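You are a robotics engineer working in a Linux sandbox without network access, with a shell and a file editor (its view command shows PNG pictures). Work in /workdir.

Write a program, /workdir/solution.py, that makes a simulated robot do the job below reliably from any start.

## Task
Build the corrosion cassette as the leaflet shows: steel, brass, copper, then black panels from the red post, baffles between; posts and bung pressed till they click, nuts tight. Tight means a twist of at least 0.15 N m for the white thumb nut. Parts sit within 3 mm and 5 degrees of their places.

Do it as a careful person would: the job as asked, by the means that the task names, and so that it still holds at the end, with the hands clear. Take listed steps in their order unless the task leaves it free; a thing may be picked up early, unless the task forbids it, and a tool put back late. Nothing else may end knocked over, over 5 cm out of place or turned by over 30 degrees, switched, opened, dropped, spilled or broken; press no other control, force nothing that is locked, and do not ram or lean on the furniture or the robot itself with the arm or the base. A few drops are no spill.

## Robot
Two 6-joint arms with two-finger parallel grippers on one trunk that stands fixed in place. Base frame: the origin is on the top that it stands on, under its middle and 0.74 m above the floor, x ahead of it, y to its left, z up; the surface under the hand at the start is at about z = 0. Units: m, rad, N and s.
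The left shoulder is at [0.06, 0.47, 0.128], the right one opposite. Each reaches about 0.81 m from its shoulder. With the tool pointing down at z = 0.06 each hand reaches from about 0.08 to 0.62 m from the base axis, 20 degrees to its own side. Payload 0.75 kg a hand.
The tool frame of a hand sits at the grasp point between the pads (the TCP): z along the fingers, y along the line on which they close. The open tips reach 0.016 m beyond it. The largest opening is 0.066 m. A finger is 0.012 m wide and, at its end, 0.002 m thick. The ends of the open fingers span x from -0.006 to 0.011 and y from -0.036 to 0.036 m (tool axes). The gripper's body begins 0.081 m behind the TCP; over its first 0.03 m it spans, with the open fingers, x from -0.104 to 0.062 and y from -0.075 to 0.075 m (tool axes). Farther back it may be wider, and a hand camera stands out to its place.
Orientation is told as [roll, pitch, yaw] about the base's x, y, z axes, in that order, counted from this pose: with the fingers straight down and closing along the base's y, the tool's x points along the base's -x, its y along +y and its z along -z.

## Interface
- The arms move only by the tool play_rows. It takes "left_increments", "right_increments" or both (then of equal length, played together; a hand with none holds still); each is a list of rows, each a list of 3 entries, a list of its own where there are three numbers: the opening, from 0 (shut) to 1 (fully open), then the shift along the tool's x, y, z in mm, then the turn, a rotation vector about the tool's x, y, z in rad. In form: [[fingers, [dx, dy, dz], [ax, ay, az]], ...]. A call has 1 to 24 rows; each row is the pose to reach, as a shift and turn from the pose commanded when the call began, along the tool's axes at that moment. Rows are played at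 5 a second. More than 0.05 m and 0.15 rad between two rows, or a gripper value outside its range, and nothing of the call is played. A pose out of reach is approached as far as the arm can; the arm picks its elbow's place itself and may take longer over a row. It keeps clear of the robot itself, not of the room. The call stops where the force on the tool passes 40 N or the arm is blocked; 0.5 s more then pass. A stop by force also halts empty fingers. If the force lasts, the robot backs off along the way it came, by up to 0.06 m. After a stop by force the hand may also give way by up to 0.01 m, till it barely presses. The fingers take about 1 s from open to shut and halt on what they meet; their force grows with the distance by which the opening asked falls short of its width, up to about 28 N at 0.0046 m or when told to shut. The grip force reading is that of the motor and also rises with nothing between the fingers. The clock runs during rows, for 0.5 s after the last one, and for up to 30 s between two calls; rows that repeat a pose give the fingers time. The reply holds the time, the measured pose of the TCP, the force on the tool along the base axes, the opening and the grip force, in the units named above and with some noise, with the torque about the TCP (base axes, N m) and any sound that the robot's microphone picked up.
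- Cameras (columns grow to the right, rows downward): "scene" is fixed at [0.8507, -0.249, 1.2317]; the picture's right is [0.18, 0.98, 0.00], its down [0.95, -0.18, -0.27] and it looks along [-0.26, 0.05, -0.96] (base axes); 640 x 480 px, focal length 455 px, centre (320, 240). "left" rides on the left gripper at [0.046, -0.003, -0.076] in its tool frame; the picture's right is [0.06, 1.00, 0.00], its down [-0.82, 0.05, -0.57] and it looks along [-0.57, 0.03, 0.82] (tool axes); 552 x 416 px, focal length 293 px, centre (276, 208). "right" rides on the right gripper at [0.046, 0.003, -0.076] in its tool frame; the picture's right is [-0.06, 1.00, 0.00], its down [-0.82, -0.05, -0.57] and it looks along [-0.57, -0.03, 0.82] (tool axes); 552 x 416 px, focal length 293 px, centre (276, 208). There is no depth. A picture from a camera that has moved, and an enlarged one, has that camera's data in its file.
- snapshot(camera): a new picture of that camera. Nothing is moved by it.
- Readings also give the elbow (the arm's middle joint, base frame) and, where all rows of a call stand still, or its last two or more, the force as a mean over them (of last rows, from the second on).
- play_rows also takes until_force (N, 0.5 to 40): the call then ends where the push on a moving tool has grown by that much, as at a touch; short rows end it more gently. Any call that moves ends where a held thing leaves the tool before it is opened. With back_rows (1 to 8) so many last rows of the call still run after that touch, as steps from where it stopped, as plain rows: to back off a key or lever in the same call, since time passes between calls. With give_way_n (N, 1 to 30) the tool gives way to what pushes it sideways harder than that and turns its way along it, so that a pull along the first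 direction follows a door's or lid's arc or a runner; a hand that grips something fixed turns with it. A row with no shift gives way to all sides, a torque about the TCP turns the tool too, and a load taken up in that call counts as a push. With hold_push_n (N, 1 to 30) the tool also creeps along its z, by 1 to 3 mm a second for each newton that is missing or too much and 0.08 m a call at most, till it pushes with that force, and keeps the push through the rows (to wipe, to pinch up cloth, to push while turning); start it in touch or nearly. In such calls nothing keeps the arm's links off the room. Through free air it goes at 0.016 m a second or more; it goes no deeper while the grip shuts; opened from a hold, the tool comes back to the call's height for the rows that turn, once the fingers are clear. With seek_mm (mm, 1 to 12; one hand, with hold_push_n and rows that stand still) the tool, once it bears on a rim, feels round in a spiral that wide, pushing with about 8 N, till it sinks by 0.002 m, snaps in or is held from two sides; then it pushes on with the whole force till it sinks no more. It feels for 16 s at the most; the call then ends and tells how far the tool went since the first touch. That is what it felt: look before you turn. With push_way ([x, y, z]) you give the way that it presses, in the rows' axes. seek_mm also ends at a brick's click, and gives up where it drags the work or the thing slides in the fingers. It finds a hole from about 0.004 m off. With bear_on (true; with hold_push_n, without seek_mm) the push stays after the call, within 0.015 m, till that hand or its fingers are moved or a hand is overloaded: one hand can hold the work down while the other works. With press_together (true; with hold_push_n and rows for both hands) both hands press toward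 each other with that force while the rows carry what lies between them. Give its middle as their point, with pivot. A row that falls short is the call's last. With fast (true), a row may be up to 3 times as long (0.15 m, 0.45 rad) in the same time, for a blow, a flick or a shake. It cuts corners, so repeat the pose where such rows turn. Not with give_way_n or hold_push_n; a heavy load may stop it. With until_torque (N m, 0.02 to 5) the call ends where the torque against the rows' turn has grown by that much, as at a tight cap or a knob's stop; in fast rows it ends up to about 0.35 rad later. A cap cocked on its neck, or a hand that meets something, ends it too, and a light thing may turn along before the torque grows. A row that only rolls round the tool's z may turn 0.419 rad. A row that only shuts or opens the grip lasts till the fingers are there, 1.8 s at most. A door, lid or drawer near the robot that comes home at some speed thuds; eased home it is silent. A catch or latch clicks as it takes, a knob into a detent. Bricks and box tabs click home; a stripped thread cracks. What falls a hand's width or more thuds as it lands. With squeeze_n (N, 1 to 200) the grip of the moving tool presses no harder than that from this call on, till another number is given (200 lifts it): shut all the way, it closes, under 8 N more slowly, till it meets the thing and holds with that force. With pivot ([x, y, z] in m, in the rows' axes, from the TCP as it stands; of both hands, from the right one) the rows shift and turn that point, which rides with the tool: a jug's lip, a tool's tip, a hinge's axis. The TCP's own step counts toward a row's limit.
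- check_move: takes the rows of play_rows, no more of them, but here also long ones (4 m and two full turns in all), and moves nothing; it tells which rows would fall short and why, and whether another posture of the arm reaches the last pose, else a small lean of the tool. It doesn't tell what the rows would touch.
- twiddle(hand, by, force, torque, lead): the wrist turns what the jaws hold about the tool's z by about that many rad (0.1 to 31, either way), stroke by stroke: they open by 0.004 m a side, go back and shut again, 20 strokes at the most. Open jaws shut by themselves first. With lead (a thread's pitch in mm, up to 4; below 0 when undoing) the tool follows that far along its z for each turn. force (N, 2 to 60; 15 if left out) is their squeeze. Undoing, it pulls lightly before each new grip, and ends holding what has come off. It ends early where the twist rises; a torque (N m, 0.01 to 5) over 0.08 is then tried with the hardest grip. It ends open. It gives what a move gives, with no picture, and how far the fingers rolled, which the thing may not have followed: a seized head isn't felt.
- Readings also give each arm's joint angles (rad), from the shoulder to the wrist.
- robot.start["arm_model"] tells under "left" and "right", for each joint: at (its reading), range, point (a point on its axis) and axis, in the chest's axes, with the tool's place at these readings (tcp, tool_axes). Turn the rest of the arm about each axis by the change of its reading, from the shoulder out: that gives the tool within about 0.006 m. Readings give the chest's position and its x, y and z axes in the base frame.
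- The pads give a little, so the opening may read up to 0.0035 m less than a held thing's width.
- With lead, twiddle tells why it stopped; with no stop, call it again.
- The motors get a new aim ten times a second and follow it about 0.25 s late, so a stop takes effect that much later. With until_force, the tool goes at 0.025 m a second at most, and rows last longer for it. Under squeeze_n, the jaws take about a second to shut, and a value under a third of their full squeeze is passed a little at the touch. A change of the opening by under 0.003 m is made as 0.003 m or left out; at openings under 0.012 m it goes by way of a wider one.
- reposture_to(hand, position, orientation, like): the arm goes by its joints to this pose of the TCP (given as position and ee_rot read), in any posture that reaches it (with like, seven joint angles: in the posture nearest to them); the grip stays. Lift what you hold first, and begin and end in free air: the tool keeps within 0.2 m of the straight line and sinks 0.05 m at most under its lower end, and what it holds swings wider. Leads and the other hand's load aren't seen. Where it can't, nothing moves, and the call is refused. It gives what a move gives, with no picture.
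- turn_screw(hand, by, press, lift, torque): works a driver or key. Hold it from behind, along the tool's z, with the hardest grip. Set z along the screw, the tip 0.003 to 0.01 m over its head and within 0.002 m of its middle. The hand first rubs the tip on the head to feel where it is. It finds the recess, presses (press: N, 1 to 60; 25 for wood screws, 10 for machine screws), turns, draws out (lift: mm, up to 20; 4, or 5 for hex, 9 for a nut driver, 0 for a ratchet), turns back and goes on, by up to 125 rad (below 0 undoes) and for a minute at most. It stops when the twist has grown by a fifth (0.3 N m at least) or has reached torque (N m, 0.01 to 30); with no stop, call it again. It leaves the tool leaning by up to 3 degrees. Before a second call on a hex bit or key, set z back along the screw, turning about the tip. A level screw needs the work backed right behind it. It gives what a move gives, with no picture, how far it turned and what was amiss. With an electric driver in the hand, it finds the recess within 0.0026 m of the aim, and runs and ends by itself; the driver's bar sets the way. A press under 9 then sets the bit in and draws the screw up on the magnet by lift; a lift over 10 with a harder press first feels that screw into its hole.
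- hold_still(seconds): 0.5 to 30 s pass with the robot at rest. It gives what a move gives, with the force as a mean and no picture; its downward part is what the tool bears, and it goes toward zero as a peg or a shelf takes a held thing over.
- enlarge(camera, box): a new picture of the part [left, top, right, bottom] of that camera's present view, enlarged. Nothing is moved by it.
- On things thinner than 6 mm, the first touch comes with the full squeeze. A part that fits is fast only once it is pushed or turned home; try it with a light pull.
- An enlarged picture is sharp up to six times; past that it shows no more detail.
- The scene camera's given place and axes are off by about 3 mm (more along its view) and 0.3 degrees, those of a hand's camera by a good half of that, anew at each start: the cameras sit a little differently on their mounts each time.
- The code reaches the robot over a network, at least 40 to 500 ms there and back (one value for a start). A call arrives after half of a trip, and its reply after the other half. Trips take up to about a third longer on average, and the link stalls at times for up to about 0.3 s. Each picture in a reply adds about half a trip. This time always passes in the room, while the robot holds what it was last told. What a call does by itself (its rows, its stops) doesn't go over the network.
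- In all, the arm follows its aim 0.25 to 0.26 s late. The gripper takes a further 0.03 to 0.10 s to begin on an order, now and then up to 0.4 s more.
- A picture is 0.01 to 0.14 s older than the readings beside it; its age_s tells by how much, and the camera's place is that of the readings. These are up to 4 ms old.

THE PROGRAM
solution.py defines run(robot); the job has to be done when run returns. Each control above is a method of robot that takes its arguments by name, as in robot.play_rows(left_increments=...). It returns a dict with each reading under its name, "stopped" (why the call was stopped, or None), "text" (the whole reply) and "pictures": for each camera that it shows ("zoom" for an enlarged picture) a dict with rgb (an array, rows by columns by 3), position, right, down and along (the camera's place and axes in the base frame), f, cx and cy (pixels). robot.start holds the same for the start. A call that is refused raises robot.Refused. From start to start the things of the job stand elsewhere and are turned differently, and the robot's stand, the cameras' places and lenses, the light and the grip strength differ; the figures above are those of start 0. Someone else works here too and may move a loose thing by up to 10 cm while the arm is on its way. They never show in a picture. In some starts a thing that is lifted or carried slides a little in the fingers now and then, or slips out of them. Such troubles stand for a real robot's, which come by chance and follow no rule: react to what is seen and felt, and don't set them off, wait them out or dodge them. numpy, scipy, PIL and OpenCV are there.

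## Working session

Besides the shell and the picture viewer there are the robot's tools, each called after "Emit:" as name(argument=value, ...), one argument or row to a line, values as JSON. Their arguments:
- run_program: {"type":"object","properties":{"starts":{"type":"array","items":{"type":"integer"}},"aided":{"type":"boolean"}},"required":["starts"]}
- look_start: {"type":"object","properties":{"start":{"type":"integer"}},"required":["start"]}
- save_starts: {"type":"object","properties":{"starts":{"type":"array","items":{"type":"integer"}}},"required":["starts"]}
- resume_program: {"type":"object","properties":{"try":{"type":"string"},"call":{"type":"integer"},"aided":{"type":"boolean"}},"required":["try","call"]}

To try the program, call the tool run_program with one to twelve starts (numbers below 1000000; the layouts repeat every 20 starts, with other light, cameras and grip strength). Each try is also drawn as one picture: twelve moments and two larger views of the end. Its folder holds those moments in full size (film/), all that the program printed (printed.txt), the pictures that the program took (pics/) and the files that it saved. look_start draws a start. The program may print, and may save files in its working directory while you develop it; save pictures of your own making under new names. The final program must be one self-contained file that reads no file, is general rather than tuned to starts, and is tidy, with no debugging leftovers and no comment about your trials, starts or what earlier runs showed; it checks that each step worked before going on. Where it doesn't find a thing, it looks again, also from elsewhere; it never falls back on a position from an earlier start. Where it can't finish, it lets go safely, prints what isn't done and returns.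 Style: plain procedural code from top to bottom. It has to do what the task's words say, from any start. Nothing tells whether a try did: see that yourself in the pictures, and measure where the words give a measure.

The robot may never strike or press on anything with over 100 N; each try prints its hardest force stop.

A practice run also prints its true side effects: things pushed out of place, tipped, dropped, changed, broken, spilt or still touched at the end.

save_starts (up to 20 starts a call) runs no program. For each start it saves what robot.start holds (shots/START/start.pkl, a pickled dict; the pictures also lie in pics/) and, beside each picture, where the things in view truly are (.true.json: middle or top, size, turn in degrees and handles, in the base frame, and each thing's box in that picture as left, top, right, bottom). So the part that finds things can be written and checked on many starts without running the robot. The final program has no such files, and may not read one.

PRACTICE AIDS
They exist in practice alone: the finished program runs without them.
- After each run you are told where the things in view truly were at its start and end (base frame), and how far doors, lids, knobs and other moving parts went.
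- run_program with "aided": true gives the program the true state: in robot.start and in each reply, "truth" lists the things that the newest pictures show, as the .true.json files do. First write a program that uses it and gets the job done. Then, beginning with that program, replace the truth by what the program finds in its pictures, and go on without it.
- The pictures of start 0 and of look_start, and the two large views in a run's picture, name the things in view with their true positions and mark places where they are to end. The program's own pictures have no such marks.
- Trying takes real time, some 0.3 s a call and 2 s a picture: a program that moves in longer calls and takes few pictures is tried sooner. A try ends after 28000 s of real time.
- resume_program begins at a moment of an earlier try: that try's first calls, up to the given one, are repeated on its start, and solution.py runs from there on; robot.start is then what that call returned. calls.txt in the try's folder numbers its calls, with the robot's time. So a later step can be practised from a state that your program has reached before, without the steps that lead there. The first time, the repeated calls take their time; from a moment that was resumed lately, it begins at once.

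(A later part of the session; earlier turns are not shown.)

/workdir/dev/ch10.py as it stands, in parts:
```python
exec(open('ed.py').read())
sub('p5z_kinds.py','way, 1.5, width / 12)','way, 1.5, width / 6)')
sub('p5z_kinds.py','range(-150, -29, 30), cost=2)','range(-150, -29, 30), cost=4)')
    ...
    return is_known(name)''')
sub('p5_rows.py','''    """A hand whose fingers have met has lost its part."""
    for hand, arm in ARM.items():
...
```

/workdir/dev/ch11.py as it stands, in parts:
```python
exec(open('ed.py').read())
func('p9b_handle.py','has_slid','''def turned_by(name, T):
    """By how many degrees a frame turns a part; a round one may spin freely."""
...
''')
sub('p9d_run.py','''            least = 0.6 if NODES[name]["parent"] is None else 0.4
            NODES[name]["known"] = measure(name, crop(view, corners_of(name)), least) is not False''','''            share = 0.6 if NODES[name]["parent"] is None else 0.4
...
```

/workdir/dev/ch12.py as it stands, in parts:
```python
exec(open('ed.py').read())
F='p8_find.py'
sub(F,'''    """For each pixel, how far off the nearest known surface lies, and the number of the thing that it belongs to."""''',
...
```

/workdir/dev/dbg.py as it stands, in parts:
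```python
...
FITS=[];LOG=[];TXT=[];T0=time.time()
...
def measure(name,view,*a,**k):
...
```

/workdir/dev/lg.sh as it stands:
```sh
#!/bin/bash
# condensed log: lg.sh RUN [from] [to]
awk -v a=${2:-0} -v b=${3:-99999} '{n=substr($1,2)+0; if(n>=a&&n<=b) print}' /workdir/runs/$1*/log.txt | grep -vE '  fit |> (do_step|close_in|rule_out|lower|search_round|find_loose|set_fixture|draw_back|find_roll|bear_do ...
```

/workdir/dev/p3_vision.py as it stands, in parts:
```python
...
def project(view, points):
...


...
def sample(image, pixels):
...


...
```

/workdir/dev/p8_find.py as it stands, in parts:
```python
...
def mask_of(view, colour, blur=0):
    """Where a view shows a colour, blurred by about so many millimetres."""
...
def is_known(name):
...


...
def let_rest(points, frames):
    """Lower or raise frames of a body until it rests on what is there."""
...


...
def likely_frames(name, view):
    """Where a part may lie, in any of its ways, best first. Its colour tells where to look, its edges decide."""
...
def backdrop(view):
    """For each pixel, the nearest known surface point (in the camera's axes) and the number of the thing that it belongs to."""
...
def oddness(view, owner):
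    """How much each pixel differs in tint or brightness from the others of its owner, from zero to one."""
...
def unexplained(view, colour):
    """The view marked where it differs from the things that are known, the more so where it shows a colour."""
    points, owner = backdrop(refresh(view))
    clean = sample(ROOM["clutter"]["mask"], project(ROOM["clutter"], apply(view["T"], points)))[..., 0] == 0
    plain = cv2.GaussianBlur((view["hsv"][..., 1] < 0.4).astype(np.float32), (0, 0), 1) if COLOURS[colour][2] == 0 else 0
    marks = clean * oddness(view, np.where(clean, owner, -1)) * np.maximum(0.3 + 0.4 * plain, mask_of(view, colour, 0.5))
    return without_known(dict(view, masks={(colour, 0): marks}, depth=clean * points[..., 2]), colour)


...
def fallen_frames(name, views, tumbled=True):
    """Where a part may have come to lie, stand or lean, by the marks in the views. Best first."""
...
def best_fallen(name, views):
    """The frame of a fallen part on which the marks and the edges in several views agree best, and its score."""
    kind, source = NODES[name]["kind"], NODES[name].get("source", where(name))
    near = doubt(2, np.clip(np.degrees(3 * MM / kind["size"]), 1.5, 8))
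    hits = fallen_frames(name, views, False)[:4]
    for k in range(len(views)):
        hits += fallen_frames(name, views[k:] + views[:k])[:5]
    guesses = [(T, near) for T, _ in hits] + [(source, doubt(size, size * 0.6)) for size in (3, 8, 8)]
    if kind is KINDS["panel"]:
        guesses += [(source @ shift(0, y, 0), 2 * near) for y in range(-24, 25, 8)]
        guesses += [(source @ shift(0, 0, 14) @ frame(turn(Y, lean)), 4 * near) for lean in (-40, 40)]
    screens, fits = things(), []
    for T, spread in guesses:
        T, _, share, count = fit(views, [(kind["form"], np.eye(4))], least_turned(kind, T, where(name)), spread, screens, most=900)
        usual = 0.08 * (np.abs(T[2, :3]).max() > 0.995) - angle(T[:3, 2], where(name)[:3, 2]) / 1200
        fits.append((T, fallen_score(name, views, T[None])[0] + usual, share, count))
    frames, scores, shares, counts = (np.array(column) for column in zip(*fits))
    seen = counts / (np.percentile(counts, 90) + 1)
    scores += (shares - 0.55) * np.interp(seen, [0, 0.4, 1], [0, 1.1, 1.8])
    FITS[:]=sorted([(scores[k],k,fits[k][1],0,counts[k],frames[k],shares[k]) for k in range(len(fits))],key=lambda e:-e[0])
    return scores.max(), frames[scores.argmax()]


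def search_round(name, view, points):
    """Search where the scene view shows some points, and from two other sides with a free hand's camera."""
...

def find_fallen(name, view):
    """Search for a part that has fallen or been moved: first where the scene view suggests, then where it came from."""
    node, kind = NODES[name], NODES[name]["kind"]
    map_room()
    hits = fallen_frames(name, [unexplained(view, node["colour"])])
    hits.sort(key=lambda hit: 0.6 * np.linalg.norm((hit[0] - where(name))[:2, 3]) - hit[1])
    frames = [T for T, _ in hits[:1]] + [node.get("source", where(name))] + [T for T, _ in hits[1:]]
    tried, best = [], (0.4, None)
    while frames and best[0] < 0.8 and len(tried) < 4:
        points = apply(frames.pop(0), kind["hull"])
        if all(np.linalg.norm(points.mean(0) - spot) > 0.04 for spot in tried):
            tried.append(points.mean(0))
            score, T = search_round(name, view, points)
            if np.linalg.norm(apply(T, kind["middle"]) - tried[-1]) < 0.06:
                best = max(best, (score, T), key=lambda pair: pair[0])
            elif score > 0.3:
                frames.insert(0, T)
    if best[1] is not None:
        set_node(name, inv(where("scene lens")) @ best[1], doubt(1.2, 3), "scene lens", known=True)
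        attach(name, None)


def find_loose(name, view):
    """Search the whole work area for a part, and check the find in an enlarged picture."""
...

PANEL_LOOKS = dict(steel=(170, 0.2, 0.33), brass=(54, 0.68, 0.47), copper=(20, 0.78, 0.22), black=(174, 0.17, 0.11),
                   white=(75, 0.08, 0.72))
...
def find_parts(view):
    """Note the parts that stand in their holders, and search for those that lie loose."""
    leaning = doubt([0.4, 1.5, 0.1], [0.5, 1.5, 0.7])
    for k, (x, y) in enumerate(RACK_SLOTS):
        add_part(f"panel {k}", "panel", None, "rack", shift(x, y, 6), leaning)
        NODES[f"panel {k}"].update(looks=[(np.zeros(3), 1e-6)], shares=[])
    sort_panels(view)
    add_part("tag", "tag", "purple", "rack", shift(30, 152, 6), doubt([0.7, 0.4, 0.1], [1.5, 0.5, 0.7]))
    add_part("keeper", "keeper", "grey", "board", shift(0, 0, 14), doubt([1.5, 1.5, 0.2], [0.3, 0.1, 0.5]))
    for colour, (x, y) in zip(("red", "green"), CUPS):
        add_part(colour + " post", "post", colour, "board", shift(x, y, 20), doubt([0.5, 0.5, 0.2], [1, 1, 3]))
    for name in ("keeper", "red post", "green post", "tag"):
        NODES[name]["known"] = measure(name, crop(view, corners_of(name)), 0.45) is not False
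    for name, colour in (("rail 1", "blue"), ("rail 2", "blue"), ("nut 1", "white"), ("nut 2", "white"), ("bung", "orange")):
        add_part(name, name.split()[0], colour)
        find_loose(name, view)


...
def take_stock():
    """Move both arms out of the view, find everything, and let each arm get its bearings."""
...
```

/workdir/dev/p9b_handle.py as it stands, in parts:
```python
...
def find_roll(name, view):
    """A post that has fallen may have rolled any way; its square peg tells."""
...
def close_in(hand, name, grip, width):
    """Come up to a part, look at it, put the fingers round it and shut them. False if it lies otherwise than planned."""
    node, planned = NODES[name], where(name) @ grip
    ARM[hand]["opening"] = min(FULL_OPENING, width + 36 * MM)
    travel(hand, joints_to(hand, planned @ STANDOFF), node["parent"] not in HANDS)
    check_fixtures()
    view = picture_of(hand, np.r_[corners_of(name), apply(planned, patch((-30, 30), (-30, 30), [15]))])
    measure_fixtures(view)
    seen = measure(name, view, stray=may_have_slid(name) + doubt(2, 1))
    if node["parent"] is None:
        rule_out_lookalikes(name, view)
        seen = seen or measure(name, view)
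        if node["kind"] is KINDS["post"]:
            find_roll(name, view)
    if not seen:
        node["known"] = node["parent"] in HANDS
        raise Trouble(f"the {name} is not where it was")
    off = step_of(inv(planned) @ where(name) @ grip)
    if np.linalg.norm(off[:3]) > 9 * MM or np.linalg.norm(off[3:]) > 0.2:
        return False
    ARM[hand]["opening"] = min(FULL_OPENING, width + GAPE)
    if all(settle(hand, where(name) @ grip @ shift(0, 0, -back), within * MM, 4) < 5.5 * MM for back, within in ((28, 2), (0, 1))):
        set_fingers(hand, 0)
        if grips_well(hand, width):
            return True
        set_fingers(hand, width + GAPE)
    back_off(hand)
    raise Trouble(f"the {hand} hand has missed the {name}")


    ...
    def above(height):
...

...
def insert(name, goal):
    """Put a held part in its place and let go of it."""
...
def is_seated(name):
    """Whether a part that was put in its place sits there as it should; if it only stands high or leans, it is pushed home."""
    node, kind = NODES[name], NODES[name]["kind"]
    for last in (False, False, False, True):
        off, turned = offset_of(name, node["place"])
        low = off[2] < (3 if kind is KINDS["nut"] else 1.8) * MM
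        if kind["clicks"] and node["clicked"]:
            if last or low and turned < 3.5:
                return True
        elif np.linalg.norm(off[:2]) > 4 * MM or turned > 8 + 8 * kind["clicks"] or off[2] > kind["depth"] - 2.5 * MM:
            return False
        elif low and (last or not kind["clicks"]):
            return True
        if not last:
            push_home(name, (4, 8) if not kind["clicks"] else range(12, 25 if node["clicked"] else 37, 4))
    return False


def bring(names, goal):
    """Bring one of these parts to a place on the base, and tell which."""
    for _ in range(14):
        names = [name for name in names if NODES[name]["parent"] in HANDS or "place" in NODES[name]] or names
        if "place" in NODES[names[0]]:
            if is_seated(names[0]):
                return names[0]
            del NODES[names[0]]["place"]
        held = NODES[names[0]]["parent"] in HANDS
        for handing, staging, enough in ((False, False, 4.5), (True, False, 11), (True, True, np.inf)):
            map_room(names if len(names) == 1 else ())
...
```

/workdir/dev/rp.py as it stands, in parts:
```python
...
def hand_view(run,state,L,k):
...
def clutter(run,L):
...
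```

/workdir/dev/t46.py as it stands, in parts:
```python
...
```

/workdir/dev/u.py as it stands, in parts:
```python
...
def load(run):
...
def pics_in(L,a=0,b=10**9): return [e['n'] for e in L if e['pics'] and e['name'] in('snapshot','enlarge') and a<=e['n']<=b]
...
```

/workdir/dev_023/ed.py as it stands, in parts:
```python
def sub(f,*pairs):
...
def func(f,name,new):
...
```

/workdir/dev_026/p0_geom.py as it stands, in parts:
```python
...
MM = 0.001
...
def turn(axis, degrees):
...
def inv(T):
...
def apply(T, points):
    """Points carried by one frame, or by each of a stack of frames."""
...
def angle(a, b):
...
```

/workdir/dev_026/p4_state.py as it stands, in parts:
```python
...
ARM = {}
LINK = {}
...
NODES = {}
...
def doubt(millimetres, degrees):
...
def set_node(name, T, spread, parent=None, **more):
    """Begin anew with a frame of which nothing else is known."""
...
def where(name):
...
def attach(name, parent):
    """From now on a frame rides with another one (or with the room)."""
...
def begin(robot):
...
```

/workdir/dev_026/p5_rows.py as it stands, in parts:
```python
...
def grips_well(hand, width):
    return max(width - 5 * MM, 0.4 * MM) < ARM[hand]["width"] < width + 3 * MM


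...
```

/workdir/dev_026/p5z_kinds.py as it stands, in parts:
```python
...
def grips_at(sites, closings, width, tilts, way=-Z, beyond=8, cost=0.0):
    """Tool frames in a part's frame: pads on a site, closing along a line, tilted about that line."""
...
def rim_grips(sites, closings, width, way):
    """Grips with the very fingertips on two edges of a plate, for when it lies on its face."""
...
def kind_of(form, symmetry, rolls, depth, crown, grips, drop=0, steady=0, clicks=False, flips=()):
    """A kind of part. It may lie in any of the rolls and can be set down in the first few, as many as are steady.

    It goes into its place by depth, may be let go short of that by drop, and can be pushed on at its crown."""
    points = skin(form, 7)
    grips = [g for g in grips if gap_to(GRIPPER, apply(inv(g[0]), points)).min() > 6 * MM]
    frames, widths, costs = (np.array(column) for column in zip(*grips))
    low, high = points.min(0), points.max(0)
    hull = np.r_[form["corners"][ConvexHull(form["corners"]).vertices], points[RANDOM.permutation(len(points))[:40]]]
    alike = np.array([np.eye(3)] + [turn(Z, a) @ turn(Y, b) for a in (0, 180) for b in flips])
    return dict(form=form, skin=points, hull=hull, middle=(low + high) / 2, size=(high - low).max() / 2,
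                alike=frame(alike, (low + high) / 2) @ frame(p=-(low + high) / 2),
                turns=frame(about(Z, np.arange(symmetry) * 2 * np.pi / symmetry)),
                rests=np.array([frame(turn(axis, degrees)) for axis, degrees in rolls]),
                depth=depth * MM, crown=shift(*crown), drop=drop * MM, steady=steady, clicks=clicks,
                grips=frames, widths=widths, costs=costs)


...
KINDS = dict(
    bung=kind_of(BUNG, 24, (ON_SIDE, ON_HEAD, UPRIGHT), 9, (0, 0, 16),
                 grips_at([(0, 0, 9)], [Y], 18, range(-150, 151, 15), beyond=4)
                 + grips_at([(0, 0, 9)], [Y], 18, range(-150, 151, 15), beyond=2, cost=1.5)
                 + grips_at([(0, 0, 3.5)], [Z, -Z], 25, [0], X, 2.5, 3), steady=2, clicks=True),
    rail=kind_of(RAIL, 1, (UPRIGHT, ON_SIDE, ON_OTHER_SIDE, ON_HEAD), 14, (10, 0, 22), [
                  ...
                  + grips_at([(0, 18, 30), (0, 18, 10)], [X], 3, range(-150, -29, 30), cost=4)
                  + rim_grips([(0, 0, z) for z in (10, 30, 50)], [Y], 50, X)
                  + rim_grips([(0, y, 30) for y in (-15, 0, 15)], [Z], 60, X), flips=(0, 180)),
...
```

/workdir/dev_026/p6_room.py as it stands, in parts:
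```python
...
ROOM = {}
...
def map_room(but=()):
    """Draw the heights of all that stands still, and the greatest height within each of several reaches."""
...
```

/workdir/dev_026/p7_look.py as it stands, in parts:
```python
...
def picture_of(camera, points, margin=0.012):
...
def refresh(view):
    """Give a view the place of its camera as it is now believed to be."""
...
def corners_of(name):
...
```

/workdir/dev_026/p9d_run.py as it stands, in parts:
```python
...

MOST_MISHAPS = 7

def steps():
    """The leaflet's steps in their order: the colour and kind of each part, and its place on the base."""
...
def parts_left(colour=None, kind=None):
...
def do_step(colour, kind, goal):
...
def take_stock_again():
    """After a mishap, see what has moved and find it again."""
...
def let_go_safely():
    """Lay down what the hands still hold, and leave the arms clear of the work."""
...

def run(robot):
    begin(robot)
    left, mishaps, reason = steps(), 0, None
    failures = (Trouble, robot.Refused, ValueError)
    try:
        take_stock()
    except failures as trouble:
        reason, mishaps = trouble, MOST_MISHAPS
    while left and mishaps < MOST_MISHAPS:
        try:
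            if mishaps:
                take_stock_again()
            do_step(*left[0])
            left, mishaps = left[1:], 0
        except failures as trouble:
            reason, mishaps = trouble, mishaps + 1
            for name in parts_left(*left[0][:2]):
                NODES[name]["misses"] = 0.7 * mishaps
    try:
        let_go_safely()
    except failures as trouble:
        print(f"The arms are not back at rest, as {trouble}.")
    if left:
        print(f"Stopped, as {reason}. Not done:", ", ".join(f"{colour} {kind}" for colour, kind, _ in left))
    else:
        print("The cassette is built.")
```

```bash
cd /workdir/dev; python3 - <<'E'
exec(open('ed.py').read())
sub('p5_rows.py','< ARM[hand]["width"] < width + 3 * MM','< ARM[hand]["width"] < width + 1.3 * MM')
sub('p5z_kinds.py','''                  + rim_grips([(0, 0, z) for z in (10, 30, 50)], [Y], 50, X)''','''                  + grips_at([(0, 0, 50)], [Y], 50, range(-90, 91, 30), beyond=7, cost=6)
                  + rim_grips([(0, 0, z) for z in (10, 30, 50)], [Y], 50, X)''')
sub('p5z_kinds.py','''    alike = np.array([np.eye(3)] + [turn(Z, a) @ turn(Y, b) for a in (0, 180) for b in flips])
''','''    alike = np.array([turn(Z, a) @ turn(Y, b) for a in range(0, 360, 5 if symmetry > 2 else 180 if flips else 360) for b in flips or [0]])
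''')
sub('p8_find.py','''    marks = clean * oddness(view, np.where(clean, owner, -1)) * np.maximum(0.3 + 0.4 * plain, mask_of(view, colour, 0.5))
''','''    weights = np.maximum(0.3 + 0.4 * plain, mask_of(view, colour, 0.5) * (2.2 if colour == "white" else 1))
    marks = clean * np.minimum(oddness(view, np.where(clean, owner, -1)) * weights, 1)
''')
sub('p8_find.py','''    scores += (shares - 0.55) * np.interp''','''    scores += (shares - (0.45 if kind is KINDS["nut"] else 0.55)) * np.interp''')
func('p8_find.py','find_fallen','''def find_fallen(name, view):
    """Search for a part that has fallen: where the scene view suggests, under where it was last, and where it came from."""
    node, kind = NODES[name], NODES[name]["kind"]
    map_room()
    hits = fallen_frames(name, [unexplained(view, node["colour"])])
    hits.sort(key=lambda hit: 0.6 * np.linalg.norm((hit[0] - where(name))[:2, 3]) - hit[1])
    frames = [T for T, _ in hits]
    frames[1:1] = [let_rest(kind["hull"], where(name)), node.get("source", where(name))]
    tried, best = [], (0.4, None)
    while frames and best[0] < 0.8 and len(tried) < 5:
        points = apply(frames.pop(0), kind["hull"])
        if all(np.linalg.norm(points.mean(0) - spot) > 0.04 for spot in tried):
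            tried.append(points.mean(0))
            score, T = search_round(name, view, points)
            if np.linalg.norm(apply(T, kind["middle"]) - tried[-1]) < 0.06:
                best = max(best, (score, T), key=lambda pair: pair[0])
            elif score > 0.3:
                frames.insert(0, T)
    if best[1] is not None:
        set_node(name, inv(where("scene lens")) @ best[1], doubt(1.2, 3), "scene lens", known=True)
        attach(name, None)
    return is_known(name)
''')
sub('p8_find.py','''PANEL_LOOKS =''','''def find_again(name, view):
    """Search for a part that is not where it should be. One that has merely been moved is soon found from above."""
    node = NODES[name]
    searches = [find_fallen] + [find_loose] * (name in LOOSE)
    for search in searches if "source" in node or node.get("sought") else searches[::-1]:
        if search(name, view):
            break
    node["sought"] = True


LOOSE = {"rail 1": "blue", "rail 2": "blue", "nut 1": "white", "nut 2": "white", "bung": "orange"}
PANEL_LOOKS =''')
sub('p8_find.py','''    for name, colour in (("rail 1", "blue"), ("rail 2", "blue"), ("nut 1", "white"), ("nut 2", "white"), ("bung", "orange")):''','''    for name, colour in LOOSE.items():''')
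sub('p9d_run.py','''            find_fallen(name, view)''','''            find_again(name, view)''')
sub('p9b_handle.py','''        if node["kind"] is KINDS["post"]:
            find_roll(name, view)''','''        if node["kind"] is KINDS["post"] and where(name)[2, 2] < 0.7:
            find_roll(name, view)''')
sub('p9b_handle.py','''            if last or low and turned < 3.5:''','''            if last or low and angle(where(name)[:3, 2], Z) < 3.5:''')
sub('p9d_run.py','''MOST_MISHAPS = 7''','''MOST_MISHAPS, PATIENCE = 7, 1500''')
E
sed -n '/^def find_loose/,/^LOOSE/p' p8_find.py; cat ed.py; sed -n '/^def likely_frames/,/^def backdrop/p' p8_find.py | head -5; cat p3_vision.py
```

```text
def find_loose(name, view):
    """Search the whole work area for a part, and check the find in an enlarged picture."""
    NODES[name]["known"] = False
    map_room()
    for guess, spread in likely_frames(name, view)[:2]:
        set_node(name, inv(where("scene lens")) @ guess, spread, "scene lens")
        if measure(name, picture_of("scene", corners_of(name)), 0.6, doubt(8, 3)):
            attach(name, None)
            NODES[name]["known"] = True
            break
    return NODES[name]["known"]


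def find_again(name, view):
    """Search for a part that is not where it should be. One that has merely been moved is soon found from above."""
    node = NODES[name]
    searches = [find_fallen] + [find_loose] * (name in LOOSE)
    for search in searches if "source" in node or node.get("sought") else searches[::-1]:
        if search(name, view):
            break
    node["sought"] = True


LOOSE = {"rail 1": "blue", "rail 2": "blue", "nut 1": "white", "nut 2": "white", "bung": "orange"}
def sub(f,*pairs):
    s=open(f).read()
    for a,b in zip(pairs[::2],pairs[1::2]):
        assert s.count(a)==1,(f,a,s.count(a));s=s.replace(a,b)
    open(f,'w').write(s)
def func(f,name,new):
    s=open(f).read();a=s.index('def '+name+'(');b=s.find('\n\n\n',a);b=len(s.rstrip()) if b<0 else b
    open(f,'w').write(s[:a]+new.strip('\n')+s[b:])
def likely_frames(name, view):
    """Where a part may lie, in any of its ways, best first. Its colour tells where to look, its edges decide."""
    kind, colour = NODES[name]["kind"], NODES[name]["colour"]
    wiped, hits, fits = without_known(refresh(view), colour), [], []
    for pose in kind["rests"]:


# ---------------------------------------------------------------- pictures

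def camera_frame(picture):
    R = np.array([picture["right"], picture["down"], picture["along"]], float).T
    u, _, v = np.linalg.svd(R)
    return frame(u @ v, picture["position"])


def tone_of(rgb):
    return np.log(rgb.astype(np.float32) + 25)


def view_of(picture, T):
    """A picture with its lens and with the camera's frame T."""
    rgb = np.asarray(picture["rgb"])[:, :, :3]
    return dict(rgb=rgb, tone=tone_of(rgb), T=T, f=picture["f"],
                centre=np.array([picture["cx"] - 0.5, picture["cy"] - 0.5]), blurred={})


def project(view, points):
    c = apply(inv(view["T"]), points)
    return view["centre"] + view["f"] * c[..., :2] / np.maximum(c[..., 2:], 1e-3)


def on_level(view, pixels, z):
    """Where the rays through these pixels meet the height z."""
    flat = (np.asarray(pixels, float) - view["centre"]) / view["f"]
    rays = np.concatenate([flat, np.ones(flat.shape[:-1] + (1,))], -1) @ view["T"][:3, :3].T
    return view["T"][:3, 3] + rays * (z - view["T"][2, 3]) / np.minimum(rays[..., 2:], -1e-3)


def inside(view, pixels, border=3):
    height, width = view["rgb"].shape[:2]
    return ((pixels > border) & (pixels < [width - 1 - border, height - 1 - border])).all(-1)


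def sample(image, pixels):
    flat = pixels.reshape(-1, pixels.shape[-2], 2).astype(np.float32)
    out = cv2.remap(image, flat[..., 0], flat[..., 1], cv2.INTER_LINEAR, borderMode=cv2.BORDER_REPLICATE)
    return out.reshape(pixels.shape[:-1] + (-1,))


def hidden(points, eye, things, grow=-0.08 * MM):
    """Which points are cut off from the eye by any of the (shape, frame) pairs."""
    out = np.zeros(len(points), bool)
    for form, T in things:
        p, e = apply(inv(T), points), apply(inv(T), eye)
        d = e - p
        d[np.abs(d) < 1e-9] = 1e-9
        for planes, (low, high) in zip(form["planes"], form["bounds"]):
            a, b = (low - abs(grow) - p) / d, (high + abs(grow) - p) / d
            near = np.flatnonzero(~out & (np.minimum(a, b).max(1).clip(0) < np.maximum(a, b).min(1).clip(None, 1)))
            if len(near):
                gap = p[near] @ planes[:, :3].T + planes[:, 3] - grow
                rate = d[near] @ planes[:, :3].T + 1e-15
                t = -gap / rate
                out[near] = np.where(rate < 0, t, 0).max(1).clip(0) < np.where(rate > 0, t, 1).min(1).clip(None, 1)
    return out


def edges_of(things, eye):
    """Points and directions along the edges of the (shape, frame) pairs, as seen from the eye."""
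    points, ways = [], []
    for form, T in things:
        p, w = [form["points"]], [form["ways"]]
        e = apply(inv(T), eye)
        for radius, z0, z1, x, y in form["rods"]:
            far = np.hypot(e[0] - x, e[1] - y)
            for sign in (-1, 1) if far > 1.2 * radius else ():
                a = np.arctan2(e[1] - y, e[0] - x) + sign * np.arccos(radius / far)
                z = np.arange(z0 + 0.5 * MM, z1, MM)
                p.append(np.c_[np.full(len(z), x + radius * np.cos(a)), np.full(len(z), y + radius * np.sin(a)), z])
                w.append(np.tile(Z, (len(z), 1)))
        points.append(apply(T, np.concatenate(p)))
        ways.append(np.concatenate(w) @ T[:3, :3].T)
    return np.concatenate(points), np.concatenate(ways)


def visible_edges(view, things, screens, most):
    """Edge points of the things that the view should show, with their directions."""
    eye = view["T"][:3, 3]
    points, ways = edges_of(things, eye)
    pixels = project(view, points)
    keep = inside(view, pixels) & ((points - eye) @ view["T"][:3, 2] > 0.02)
    keep &= np.linalg.norm(np.cross(ways, unit(points - eye)), axis=1) > 0.25
    order = np.flatnonzero(keep)
    order = order[np.random.default_rng(1).permutation(len(order))]
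    order = order[np.sort(np.unique(np.c_[pixels[order] // 3, np.round(2 * ways[order])], axis=0, return_index=True)[1])]
    order = order[:4 * most]
    order = order[~hidden(points[order], eye, things)]
    order = order[~hidden(points[order], eye, [*screens, *view.get("screens", ())], 1.0 * MM)][:most]
    return points[order], ways[order]


def edge_profiles(view, points, ways, T, reach):
    """Across each edge point: how sharply the picture changes, and how a step of frame T moves the point."""
    pixels = project(view, points)
    along = unit(project(view, points + 0.1 * MM * ways) - pixels)
    across = np.c_[-along[:, 1], along[:, 0]]
    pitch = max(0.5, reach / 14)
    offsets = np.arange(-16, 17) * pitch
    blur = round(max(0.7, 0.7 * pitch), 1)
    if blur not in view["blurred"]:
        view["blurred"][blur] = cv2.GaussianBlur(view["tone"], (0, 0), blur)
    grid = pixels[:, None] + offsets[None, :, None] * across[:, None]
    span = max(1.5, pitch) * along[:, None]
    before, middle, after = (sample(view["blurred"][blur], grid + s * span) for s in (-1, 0, 1))
    mean = (before + middle + after) / 3
    change = (mean[:, 2:] - mean[:, :-2]) / (2 * pitch)
    drift = (after - before)[:, 1:-1] / (2 * max(1.5, pitch))
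    size = [np.sqrt(c.mean(2) ** 2 + 4 * c.var(2)) * blur for c in (change, drift)]
    strength = np.maximum(size[0] - size[1], 0) * inside(view, grid[:, 1:-1], 1)
    arms = points - T[:3, 3]
    moves = [np.tile(a, (len(points), 1)) for a in T[:3, :3].T] + [np.cross(a, arms) for a in T[:3, :3].T]
    rates = np.stack([((project(view, points + 1e-5 * m) - pixels) * across).sum(1) / 1e-5 for m in moves], 1)
    return strength, offsets[1:-1], rates, pixels


def edge_peaks(strength, offsets):
    """The crests of the profiles: their exact offsets, and weights that saturate with contrast."""
    a, b, c = strength[:, :-2], strength[:, 1:-1], strength[:, 2:]
    crest = (b > a) & (b >= c) & (b > 0.004)
    where = offsets[1:-1] + (offsets[1] - offsets[0]) * 0.5 * (c - a) / np.maximum(2 * b - a - c, 1e-9) * crest
    return where, crest * b ** 2 / (b ** 2 + 0.016 ** 2) * (b / (b.max(1, keepdims=True) + 1e-9)) ** 0.3


def votes(pixels, ways):
    """Neighbours along an edge err together, so they share one vote; thus a short edge is not outvoted by a long one."""
    cells = np.c_[pixels // 64, np.round(2 * np.abs(ways))]
    _, group, sizes = np.unique(cells, axis=0, return_inverse=True, return_counts=True)
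    return 1.5 / (2 + sizes[group.ravel()])


def fit(views, parts, guess, spread, screens=(), search=True, most=350):
    """Fit the frame of a rigid group of (shape, local frame) pairs to the edges in the views.

    spread is the covariance of the guess, as a step in its own axes. Returns the frame, the
    information that the edges gave, the share of them that was found and their number."""
    values, vectors = np.linalg.eigh(spread)
    root = vectors * np.sqrt(np.maximum(values, 1e-12))
    T, z, left = guess, np.zeros(6), np.eye(6)
    share, count = 0.0, 0
    for stage in range(5):
        things = [(form, T @ local) for form, local in parts]
        rows = []
        for view in views:
            points, ways = visible_edges(view, things, screens, most)
            if len(points) < 4:
                continue
            rates = edge_profiles(view, points, ways, T, 7)[2] @ root
            doubt = np.percentile(np.linalg.norm(rates @ left, axis=1), 80)
            reach = np.clip(2.5 * doubt, 7, 70)
            strength, offsets, _, pixels = edge_profiles(view, points, ways, T, reach)
            rows.append(edge_peaks(strength, offsets) + (rates, np.full(len(points), offsets[1] - offsets[0]), votes(pixels, ways)))
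        if not rows:
            return guess, np.zeros((6, 6)), 0.0, 0
        where, weight, rates, pitch, trust = (np.concatenate(column) for column in zip(*rows))
        boost = min(len(pitch), 60) / trust.sum()
        dz = np.zeros(6)
        if search and stage < 2:
            grid = np.arange(-16, 17)
            table = (weight[:, :, None] * np.exp(-0.5 * ((where / pitch[:, None])[:, :, None] - grid) ** 2)).max(1)
            pool = RANDOM.normal(size=(2500, 6)) @ left.T
            pool[0] = 0
            for size in (0.4, 0.25, 0.15, 0.08, 0):
                slots = np.clip(np.rint(pool @ (rates / pitch[:, None]).T).astype(int) + 16, 0, 32)
                score = 2 * boost * table[np.arange(len(pitch)), slots] @ trust - 0.5 * ((z + pool) ** 2).sum(1)
                best = pool[np.argsort(-score)[:30]]
                pool = np.r_[best, np.repeat(best, 25, 0) + size * RANDOM.normal(size=(750, 6)) @ left.T]
            dz = best[0]
        for width in (2.5, 2.0, 1.6, 1.6, 1.6) if stage < 4 else (1.6, 1.6, 1.6):
            miss = where - (rates @ dz)[:, None]
            near = weight * np.exp(-0.5 * (miss / (width * pitch[:, None])) ** 2)
            total = near.sum(1)
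            pull = (near * miss).sum(1) / (total + 1e-9)
            sure = min(boost, 1) * trust * total / (total + 0.15) / (1.2 * pitch) ** 2
            knowledge = (rates * sure[:, None]).T @ rates + np.eye(6)
            dz = dz + np.linalg.solve(knowledge, rates.T @ (sure * pull) - z - dz)
        share, count = float(np.average(near.max(1) > 0.15, weights=trust)), len(pitch)
        z = z + dz
        T = guess @ frame_of(root @ z)
        left = np.linalg.cholesky(np.linalg.inv(knowledge) * 9 + np.eye(6) * 0.3 ** (2 * stage + 2))
    back = np.linalg.inv(root)
    return T, back.T @ (knowledge - np.eye(6)) @ back, share, count
```

```bash
cd /workdir/dev; python3 - <<'E'
exec(open('ed.py').read())
func('p8_find.py','find_loose','''def find_loose(name, view):
    """Search the whole work area for a part, and check the find in an enlarged picture."""
    last, NODES[name]["known"] = where(name), False
    map_room()
    for guess, spread in likely_frames(name, view)[:2]:
        set_node(name, inv(where("scene lens")) @ guess, spread, "scene lens")
        if measure(name, picture_of("scene", corners_of(name)), 0.6, doubt(8, 3)):
            attach(name, None)
            NODES[name]["known"] = True
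            return True
    set_node(name, last, doubt(10, 10))
    return False
''')
func('p9d_run.py','run','''def run(robot):
    begin(robot)
    left, mishaps, reason = steps(), 0, None
    failures = (Trouble, robot.Refused, ValueError)
    try:
        take_stock()
    except failures as trouble:
        reason, mishaps = trouble, MOST_MISHAPS
    began = clock()
    while left and mishaps < MOST_MISHAPS and clock() < began + PATIENCE:
        try:
            if mishaps:
                take_stock_again()
            do_step(*left[0])
            left, mishaps, began = left[1:], 0, clock()
        except failures as trouble:
            reason, mishaps = trouble, mishaps + 1
            for name in parts_left(*left[0][:2]):
                NODES[name]["misses"] = 0.7 * mishaps
    try:
        let_go_safely()
    except failures as trouble:
        print(f"The arms are not back at rest, as {trouble}.")
    if left:
        print(f"Stopped, as {reason}. Not done:", ", ".join(f"{colour} {kind}" for colour, kind, _ in left))
    else:
        print("The cassette is built.")
''')
sub('p9d_run.py','''def run(robot):''','''def clock():
    return LINK["reply"]["time_s"]


def run(robot):''')
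sub('p9b_handle.py','for _ in range(14):','for _ in range(12):')
sub('p8_find.py','''    FITS[:]=sorted([(scores[k],k,fits[k][1],0,counts[k],frames[k],shares[k]) for k in range(len(fits))],key=lambda e:-e[0])
''','')
E
grep -n "FITS" *.py | cut -c1-80; grep -h "> search_round" ../runs/02[67]_*/log.txt | awk '{print $4,$5}' | sort | uniq -c; for r in ../runs/02[67]_*; do echo $r; grep "STEP\|> search_round" $r/log.txt | grep -A8 "white" | grep search_round | awk '{printf "%s%s ",$1,$4}'; echo; done
```

```text
ch12.py:81:    FITS[:]=sorted([(scores[k],k,fits[k][1],0,counts[k],frames[k],sha
ch3.py:37:    FITS[:]=sorted([(entry[0] + 1.5 * entry[1] / longest,k)+entry for 
ch3.py:39:FITS=[]
ch7.py:17:    FITS[:]=sorted([(scores[k],k,fits[k][1],0,counts[k],frames[k],shar
ch8.py:6:sub('u.py','DEBUG=True','DEBUG=True;FITS=[]')
ch8.py:7:sub('dbg.py','LOG=[];TXT=[];','FITS=[];LOG=[];TXT=[];')
dbg.py:5:FITS=[];LOG=[];TXT=[];T0=time.time()
e9.py:32:wrap('search_round',lambda r,n,v,p:(np.round(p.mean(0)*1e3),r[0],*pose(
t42.py:20:        print(s,k,n,col,round(t),[(f[1],round(float(f[0]),2),round(flo
t45.py:18:        print(R,a,n,col,'old',old,'new',round(s,2),'off',round(np.lina
t46.py:8:s,T=best_fallen(n,views);print(s,T[:3,3]*1e3,T[:3,2],[(f[1],round(float
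u.py:54:DEBUG=True;FITS=[]
     17 bung 
      2 green post
     10 keeper 
     16 nut 1
      3 panel 0
      5 panel 1
      3 panel 10
      5 panel 11
     20 panel 2
      2 panel 5
     15 panel 6
      7 panel 7
      2 panel 8
     18 panel 9
      5 rail 1
      5 rail 2
      4 red post
      2 tag 
../runs/026_start11

../runs/026_start3
[259]panel [312]panel [342]panel 
../runs/026_start6
[337]panel [343]panel [347]panel [353]panel [359]panel 
../runs/026_start8

../runs/027_start13
[339]panel [347]panel [356]panel [363]panel [384]panel [392]panel [400]panel [406]panel [425]panel [432]panel [439]panel [446]panel [466]panel [475]panel [484]panel [493]panel [528]panel 
../runs/027_start17
[949]nut [956]nut [963]nut [971]nut [989]nut [997]nut [1005]nut [1013]nut [1031]nut [1038]nut [1045]nut [1054]nut [1072]nut [1079]nut [1086]nut [1093]nut [1126]tag 
../runs/027_start2
[331]panel [402]panel [461]panel [555]panel 
../runs/027_start6
[1484]panel [1505]panel [1528]panel [1549]panel [1570]panel [1592]panel [1614]panel 
```

```bash
cd /workdir/dev; (python3 t45.py 027_start17 b 949,989,1031,1072,963 > o1.txt 2>&1; python3 t45.py 026_start3 b 259 >> o1.txt 2>&1 ) & (python3 t45.py 027_start13 c 339,347,356,363,528 > o2.txt 2>&1;python3 t45.py 026_start6 c 337,343,347 >> o2.txt 2>&1; python3 t45.py 027_start2 c 331 >>o2.txt 2>&1); wait; cut -c1-200 o1.txt o2.txt; W=170 ./lg.sh 027_start13 318 372
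```

```text
027_start17 949 nut 1 white old 0.08 new 0.58 off 3 [483. 362.  19.] [ 0.8  -0.6   0.08] [] 31 s
027_start17 963 nut 1 white old 0.14 new 0.07 off 178 [470. 372.   6.] [-0.02  0.    1.  ] [] 26 s
027_start17 989 nut 1 white old 0.04 new 0.5 off 4 [481. 363.  20.] [ 0.8  -0.6   0.02] [] 29 s
027_start17 1031 nut 1 white old 0.0 new 0.67 off 3 [482. 363.  20.] [ 0.79 -0.61  0.02] [] 31 s
027_start17 1072 nut 1 white old 0.45 new 0.74 off 4 [481. 363.  20.] [ 0.79 -0.61  0.02] [] 32 s
026_start3 259 panel 0 white old 1.13 new 1.15 off 6 [ 433. -522.    6.] [ 0.01 -0.    1.  ] [] 14 s
027_start13 339 panel 2 white old 0.07 new 0.07 off 211 [ 474. -298.    6.] [-0.  0.  1.] [] 19 s
027_start13 347 panel 2 white old 0.08 new 0.08 off 158 [ 573. -169.   21.] [-0.64  0.15  0.75] [] 25 s
027_start13 356 panel 2 white old 0.07 new 0.07 off 648 [ 490. -298.    6.] [-0.  0.  1.] [] 21 s
027_start13 363 panel 2 white old 0.27 new 0.07 off 637 [ 490. -298.    6.] [-0.  0.  1.] [] 21 s
027_start13 528 panel 11 brass old 1.04 new 0.95 off 8 [ 621. -254.    6.] [-0. -0.  1.] [] 18 s
026_start6 337 panel 2 white old 1.16 new 1.08 off 3 [ 428. -276.    7.] [ 0.   -0.09  1.  ] [] 12 s
026_start6 343 panel 9 steel old 0.31 new 0.13 off 99 [430.  16.  29.] [ 0.02 -0.99  0.15] [] 11 s
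026_start6 347 panel 9 steel old 0.27 new 0.63 off 22 [ 581. -319.   14.] [0.01 0.75 0.66] [] 10 s
027_start2 331 panel 0 white old 1.02 new 1.01 off 25 [ 423. -511.    6.] [-0.01  0.01  1.  ] [] 23 s
[320] < close_in True tilt 30 bend 1.92 w 1.9 [2, -0.6, -1.2]
[322] > insert panel 2 
[325] SOUND ['heard: thud']
[325] EMULATED SLIP in travel panel 2 [522, -130, 157]
[325] TROUBLE emulated slip in travel
[325] > take_stock_again
[347] < search_round  [498, -90, 59] 0.07 [490, -298, 6] [-0, 0, 1] [-0.02, 1, -0] [((0.07), 22), ((0.07), 23), ((0.07), 24), ((0.07), 19)]
[356] < search_round  [470, -298, 38] 0.08 [494, -125, 27] [-0.09, 0.98, 0.15] [-0.4, 0.1, -0.91] [((0.08), 5), ((0.03), 3), ((0.02), 13), ((0.01), 2)]
[363] < search_round  [801, 271, 30] 0.07 [490, -298, 6] [-0, 0, 1] [-0.02, 1, -0] [((0.07), 22), ((0.07), 23), ((0.07), 24), ((0.07), 19)]
[372] < search_round  [686, 308, 34] 0.27 [778, 732, 24] [-0.99, -0.16, 0.02] [-0.16, 0.99, -0.02] [((0.27), 13), ((0.25), 7), ((0.23), 5), ((0.14), 6)]
[372] < find_fallen None False [522, -130, 157] [-0.12, -0.11, 0.99] [0, 0.99, 0.11]
[372] STEP 5 white panel t 902.9 real 992
[372] TROUBLE no white panel is to be seen
[372] > take_stock_again
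```

```bash
cd /workdir/dev; rm -f ../pics/a.png; python3 t46.py 027_start13 325 339 356 'panel 2' '[555,-170,20]'
```

```text
0.107501456671793 [544.17 -80.5   13.85] [-0.99  0.05  0.15] []
[array([0.2]), array([0.42])]
[array([0.13]), array([0.32])]
[array([0.12]), array([0.35])]
[array([0.15]), array([0.39])]
[array([0.09]), array([0.34])]
```

View /workdir/pics/a.png

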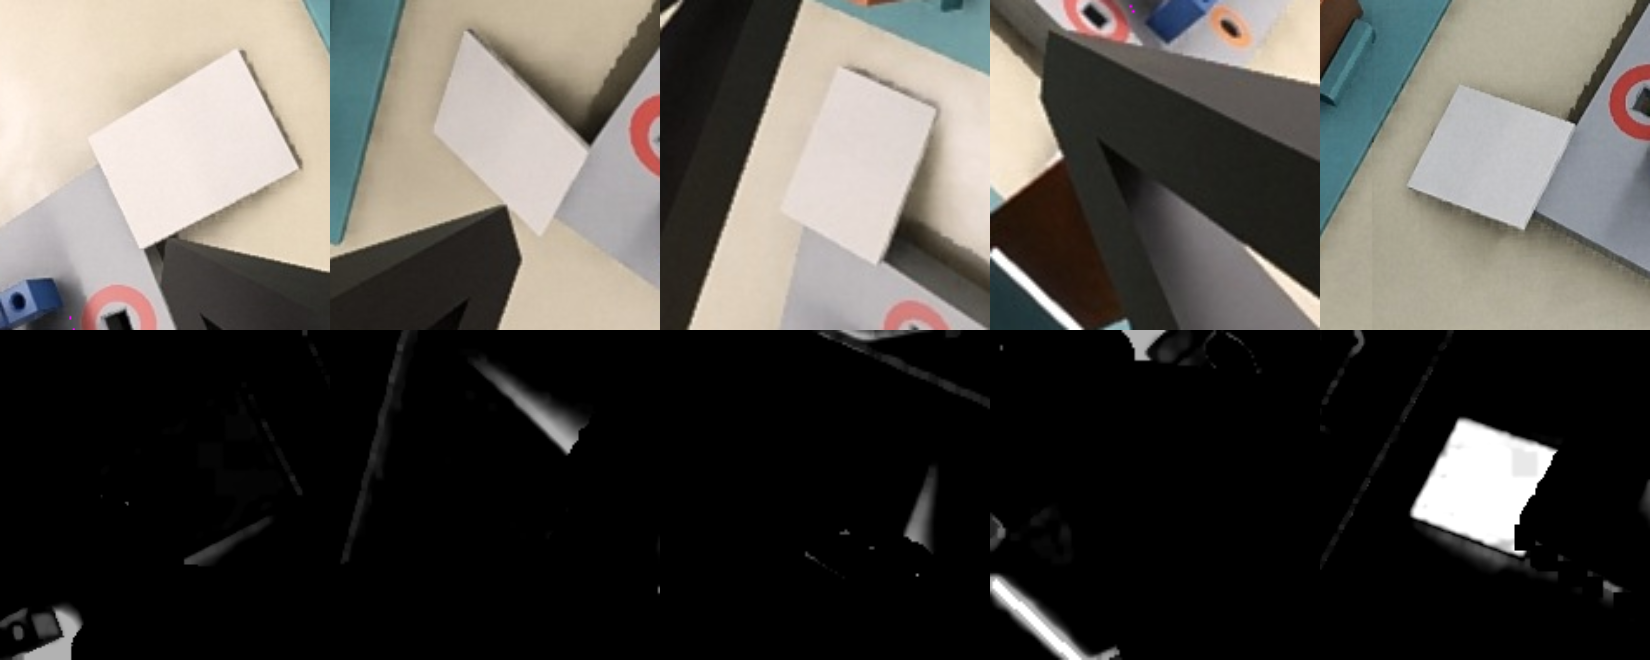

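```bash
cd /workdir/dev; cat > t47.py <<'E'
exec(open('rp.py').read())
R='027_start13';L=load(R);clutter(R,L);st='m_325';spot=np.array([[.555,-.178,.01]])
for k in [k for k in pics_in(L,339,372) if L[k]['args']['camera']!='scene'][:3]:
    h=hand_view(R,st,L,k);p=np.int32(project(h,spot)[0]);points,owner=backdrop(refresh(h))
    clean = sample(ROOM["clutter"]["mask"], project(ROOM["clutter"], apply(h["T"], points)))[..., 0] == 0
    on=clean&(owner==0);tone=np.log(h['rgb'].astype(float)+4);tint=tone-tone.mean(2,keepdims=True);u=np.median(tint[on],0)
    print(k,h['rgb'][p[1],p[0]],np.median(h['rgb'][on],0),clean[p[1],p[0]],owner[p[1],p[0]],(tint[p[1],p[0]]-u).std(),u.std(),h['hsv'][p[1],p[0]],oddness(h,np.where(clean,owner,-1))[p[1],p[0]],mask_of(h,'white')[p[1],p[0]],np.percentile((tint[on]-u).std(1),[50,80,90,95]))
E
python3 t47.py
```

```text
342 [243 232 226] [234. 220. 201.] True 0 0.035198670878094834 0.06304140845519023 [41.61  0.05  0.82] 0.0 0.0 [0.01 0.02 0.03 0.04]
345 [211 202 197] [212. 199. 180.] True 0 0.03586874852082416 0.06208752705809753 [48.78  0.04  0.79] 0.0 0.0 [0.02 0.03 0.03 0.04]
350 [228 217 213] [219. 205. 187.] True 0 0.03343342155672652 0.05842448775563548 [41.13  0.08  0.8 ] 0.0 0.0 [0.02 0.04 0.05 0.06]
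```

```bash
cd /workdir/dev; python3 - <<'E'
exec(open('ed.py').read())
func('p8_find.py','oddness','''def oddness(view, owner, pale=False):
    """How much each pixel differs in tint or brightness from the others of its owner, from zero to one."""
    tone = np.log(cv2.GaussianBlur(view["rgb"].astype(np.float32), (0, 0), 1) + 4)
    light = tone.mean(2)
    tint, odd = tone - light[..., None], np.zeros_like(light)
    for on in (owner == k for k in np.unique(owner)):
        usual, lighter = np.median(tint[on], 0), light[on] - np.median(light[on])
        shade, paler = 1 + 12 * usual.std(), (usual - tint[on]) @ usual / (usual @ usual + 0.002)
        odd[on] = np.max([(tint[on] - usual).std(1) / (0.04 + 0.35 * usual.std()) - 0.6, pale * (3 * paler - 0.7),
                          lighter / 0.2 / shade - 0.5, -lighter / 0.45 / shade - 0.3], 0).clip(0, 1)
    return cv2.morphologyEx(odd, cv2.MORPH_OPEN, np.ones((3, 3), np.uint8))
''')
sub('p8_find.py','''    weights = np.maximum(0.3 + 0.4 * plain, mask_of(view, colour, 0.5) * (2.2 if colour == "white" else 1))
    marks = clean * np.minimum(oddness(view, np.where(clean, owner, -1)) * weights, 1)
''','''    pale = colour == "white"
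    weights = np.maximum(0.3 + 0.4 * plain, 1.6 * mask_of(view, "paper", 0.5) if pale else mask_of(view, colour, 0.5))
    marks = clean * np.minimum(oddness(view, np.where(clean, owner, -1), pale) * weights, 1)
''')
sub('p8_find.py','''    hits = fallen_frames(name, views, False)[:4]
''','''    hits = fallen_frames(name, views, False)[:4] + fallen_frames(name, views[-1:])[:3]
''')
E
rm -f ../pics/a.png; python3 t46.py 027_start13 325 339 356 'panel 2' '[555,-170,20]'
```

```text
0.8940250546323663 [ 549.34 -201.05    2.26] [-0.03  0.96  0.29] []
[array([0.44]), array([0.77])]
[array([0.21]), array([0.77])]
[array([0.13]), array([0.7])]
[array([-0.]), array([0.])]
[array([0.51]), array([0.77])]
```

View /workdir/pics/a.png

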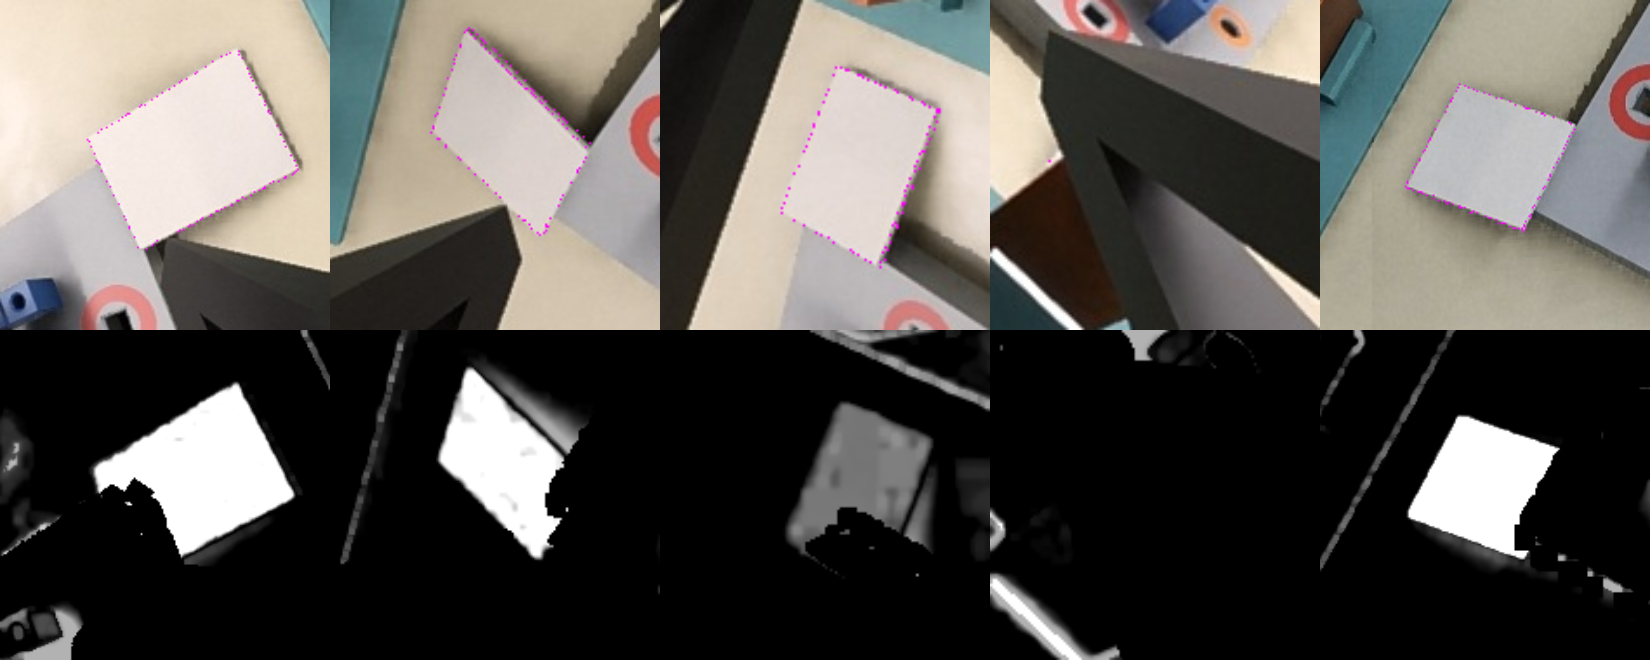

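```bash
cd /workdir/dev; (python3 t45.py 027_start17 b 949,989,1031,1072,963 > o1.txt 2>&1; python3 t45.py 026_start3 b 259 >> o1.txt 2>&1 ) & (python3 t45.py 027_start13 c 339,347,356,363,528 > o2.txt 2>&1;python3 t45.py 026_start6 c 337,343,347 >> o2.txt 2>&1; python3 t45.py 027_start2 c 331 >>o2.txt 2>&1); wait; cut -c1-200 o1.txt o2.txt
```

```text
027_start17 949 nut 1 white old 0.08 new 0.81 off 4 [482. 363.  21.] [ 0.8  -0.61 -0.02] [] 39 s
027_start17 963 nut 1 white old 0.14 new 0.16 off 555 [ 607. -314.    4.] [-0.06 -0.19  0.98] [] 35 s
027_start17 989 nut 1 white old 0.04 new 0.76 off 4 [481. 363.  20.] [ 0.8 -0.6  0. ] [] 38 s
027_start17 1031 nut 1 white old 0.0 new 0.88 off 3 [482. 363.  20.] [ 0.79 -0.61  0.  ] [] 33 s
027_start17 1072 nut 1 white old 0.45 new 0.96 off 4 [481. 363.  20.] [ 0.8 -0.6  0. ] [] 35 s
026_start3 259 panel 0 white old 1.13 new 1.18 off 7 [ 432. -522.    6.] [ 0.01 -0.01  1.  ] [] 14 s
027_start13 339 panel 2 white old 0.07 new 1.03 off 108 [ 549. -201.    2.] [-0.03  0.96  0.28] [] 28 s
027_start13 347 panel 2 white old 0.08 new 0.7 off 150 [ 547. -144.   19.] [ 0.03 -0.96 -0.28] [] 29 s
027_start13 356 panel 2 white old 0.07 new 0.07 off 648 [ 490. -298.    6.] [-0.  0.  1.] [] 22 s
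027_start13 363 panel 2 white old 0.27 new 0.19 off 206 [526. 202.  28.] [-0.83  0.46  0.32] [] 26 s
027_start13 528 panel 11 brass old 1.04 new 0.95 off 8 [ 621. -254.    6.] [-0.01  0.    1.  ] [] 23 s
026_start6 337 panel 2 white old 1.16 new 1.05 off 3 [ 428. -276.    7.] [ 0.   -0.09  1.  ] [] 16 s
026_start6 343 panel 9 steel old 0.31 new 0.13 off 141 [442. 151.  18.] [-0.03 -0.02  1.  ] [] 11 s
026_start6 347 panel 9 steel old 0.27 new 0.6 off 21 [ 581. -319.   12.] [0.01 0.74 0.67] [] 12 s
027_start2 331 panel 0 white old 1.02 new 1.15 off 25 [ 423. -511.    6.] [-0.01  0.01  1.  ] [] 27 s
```

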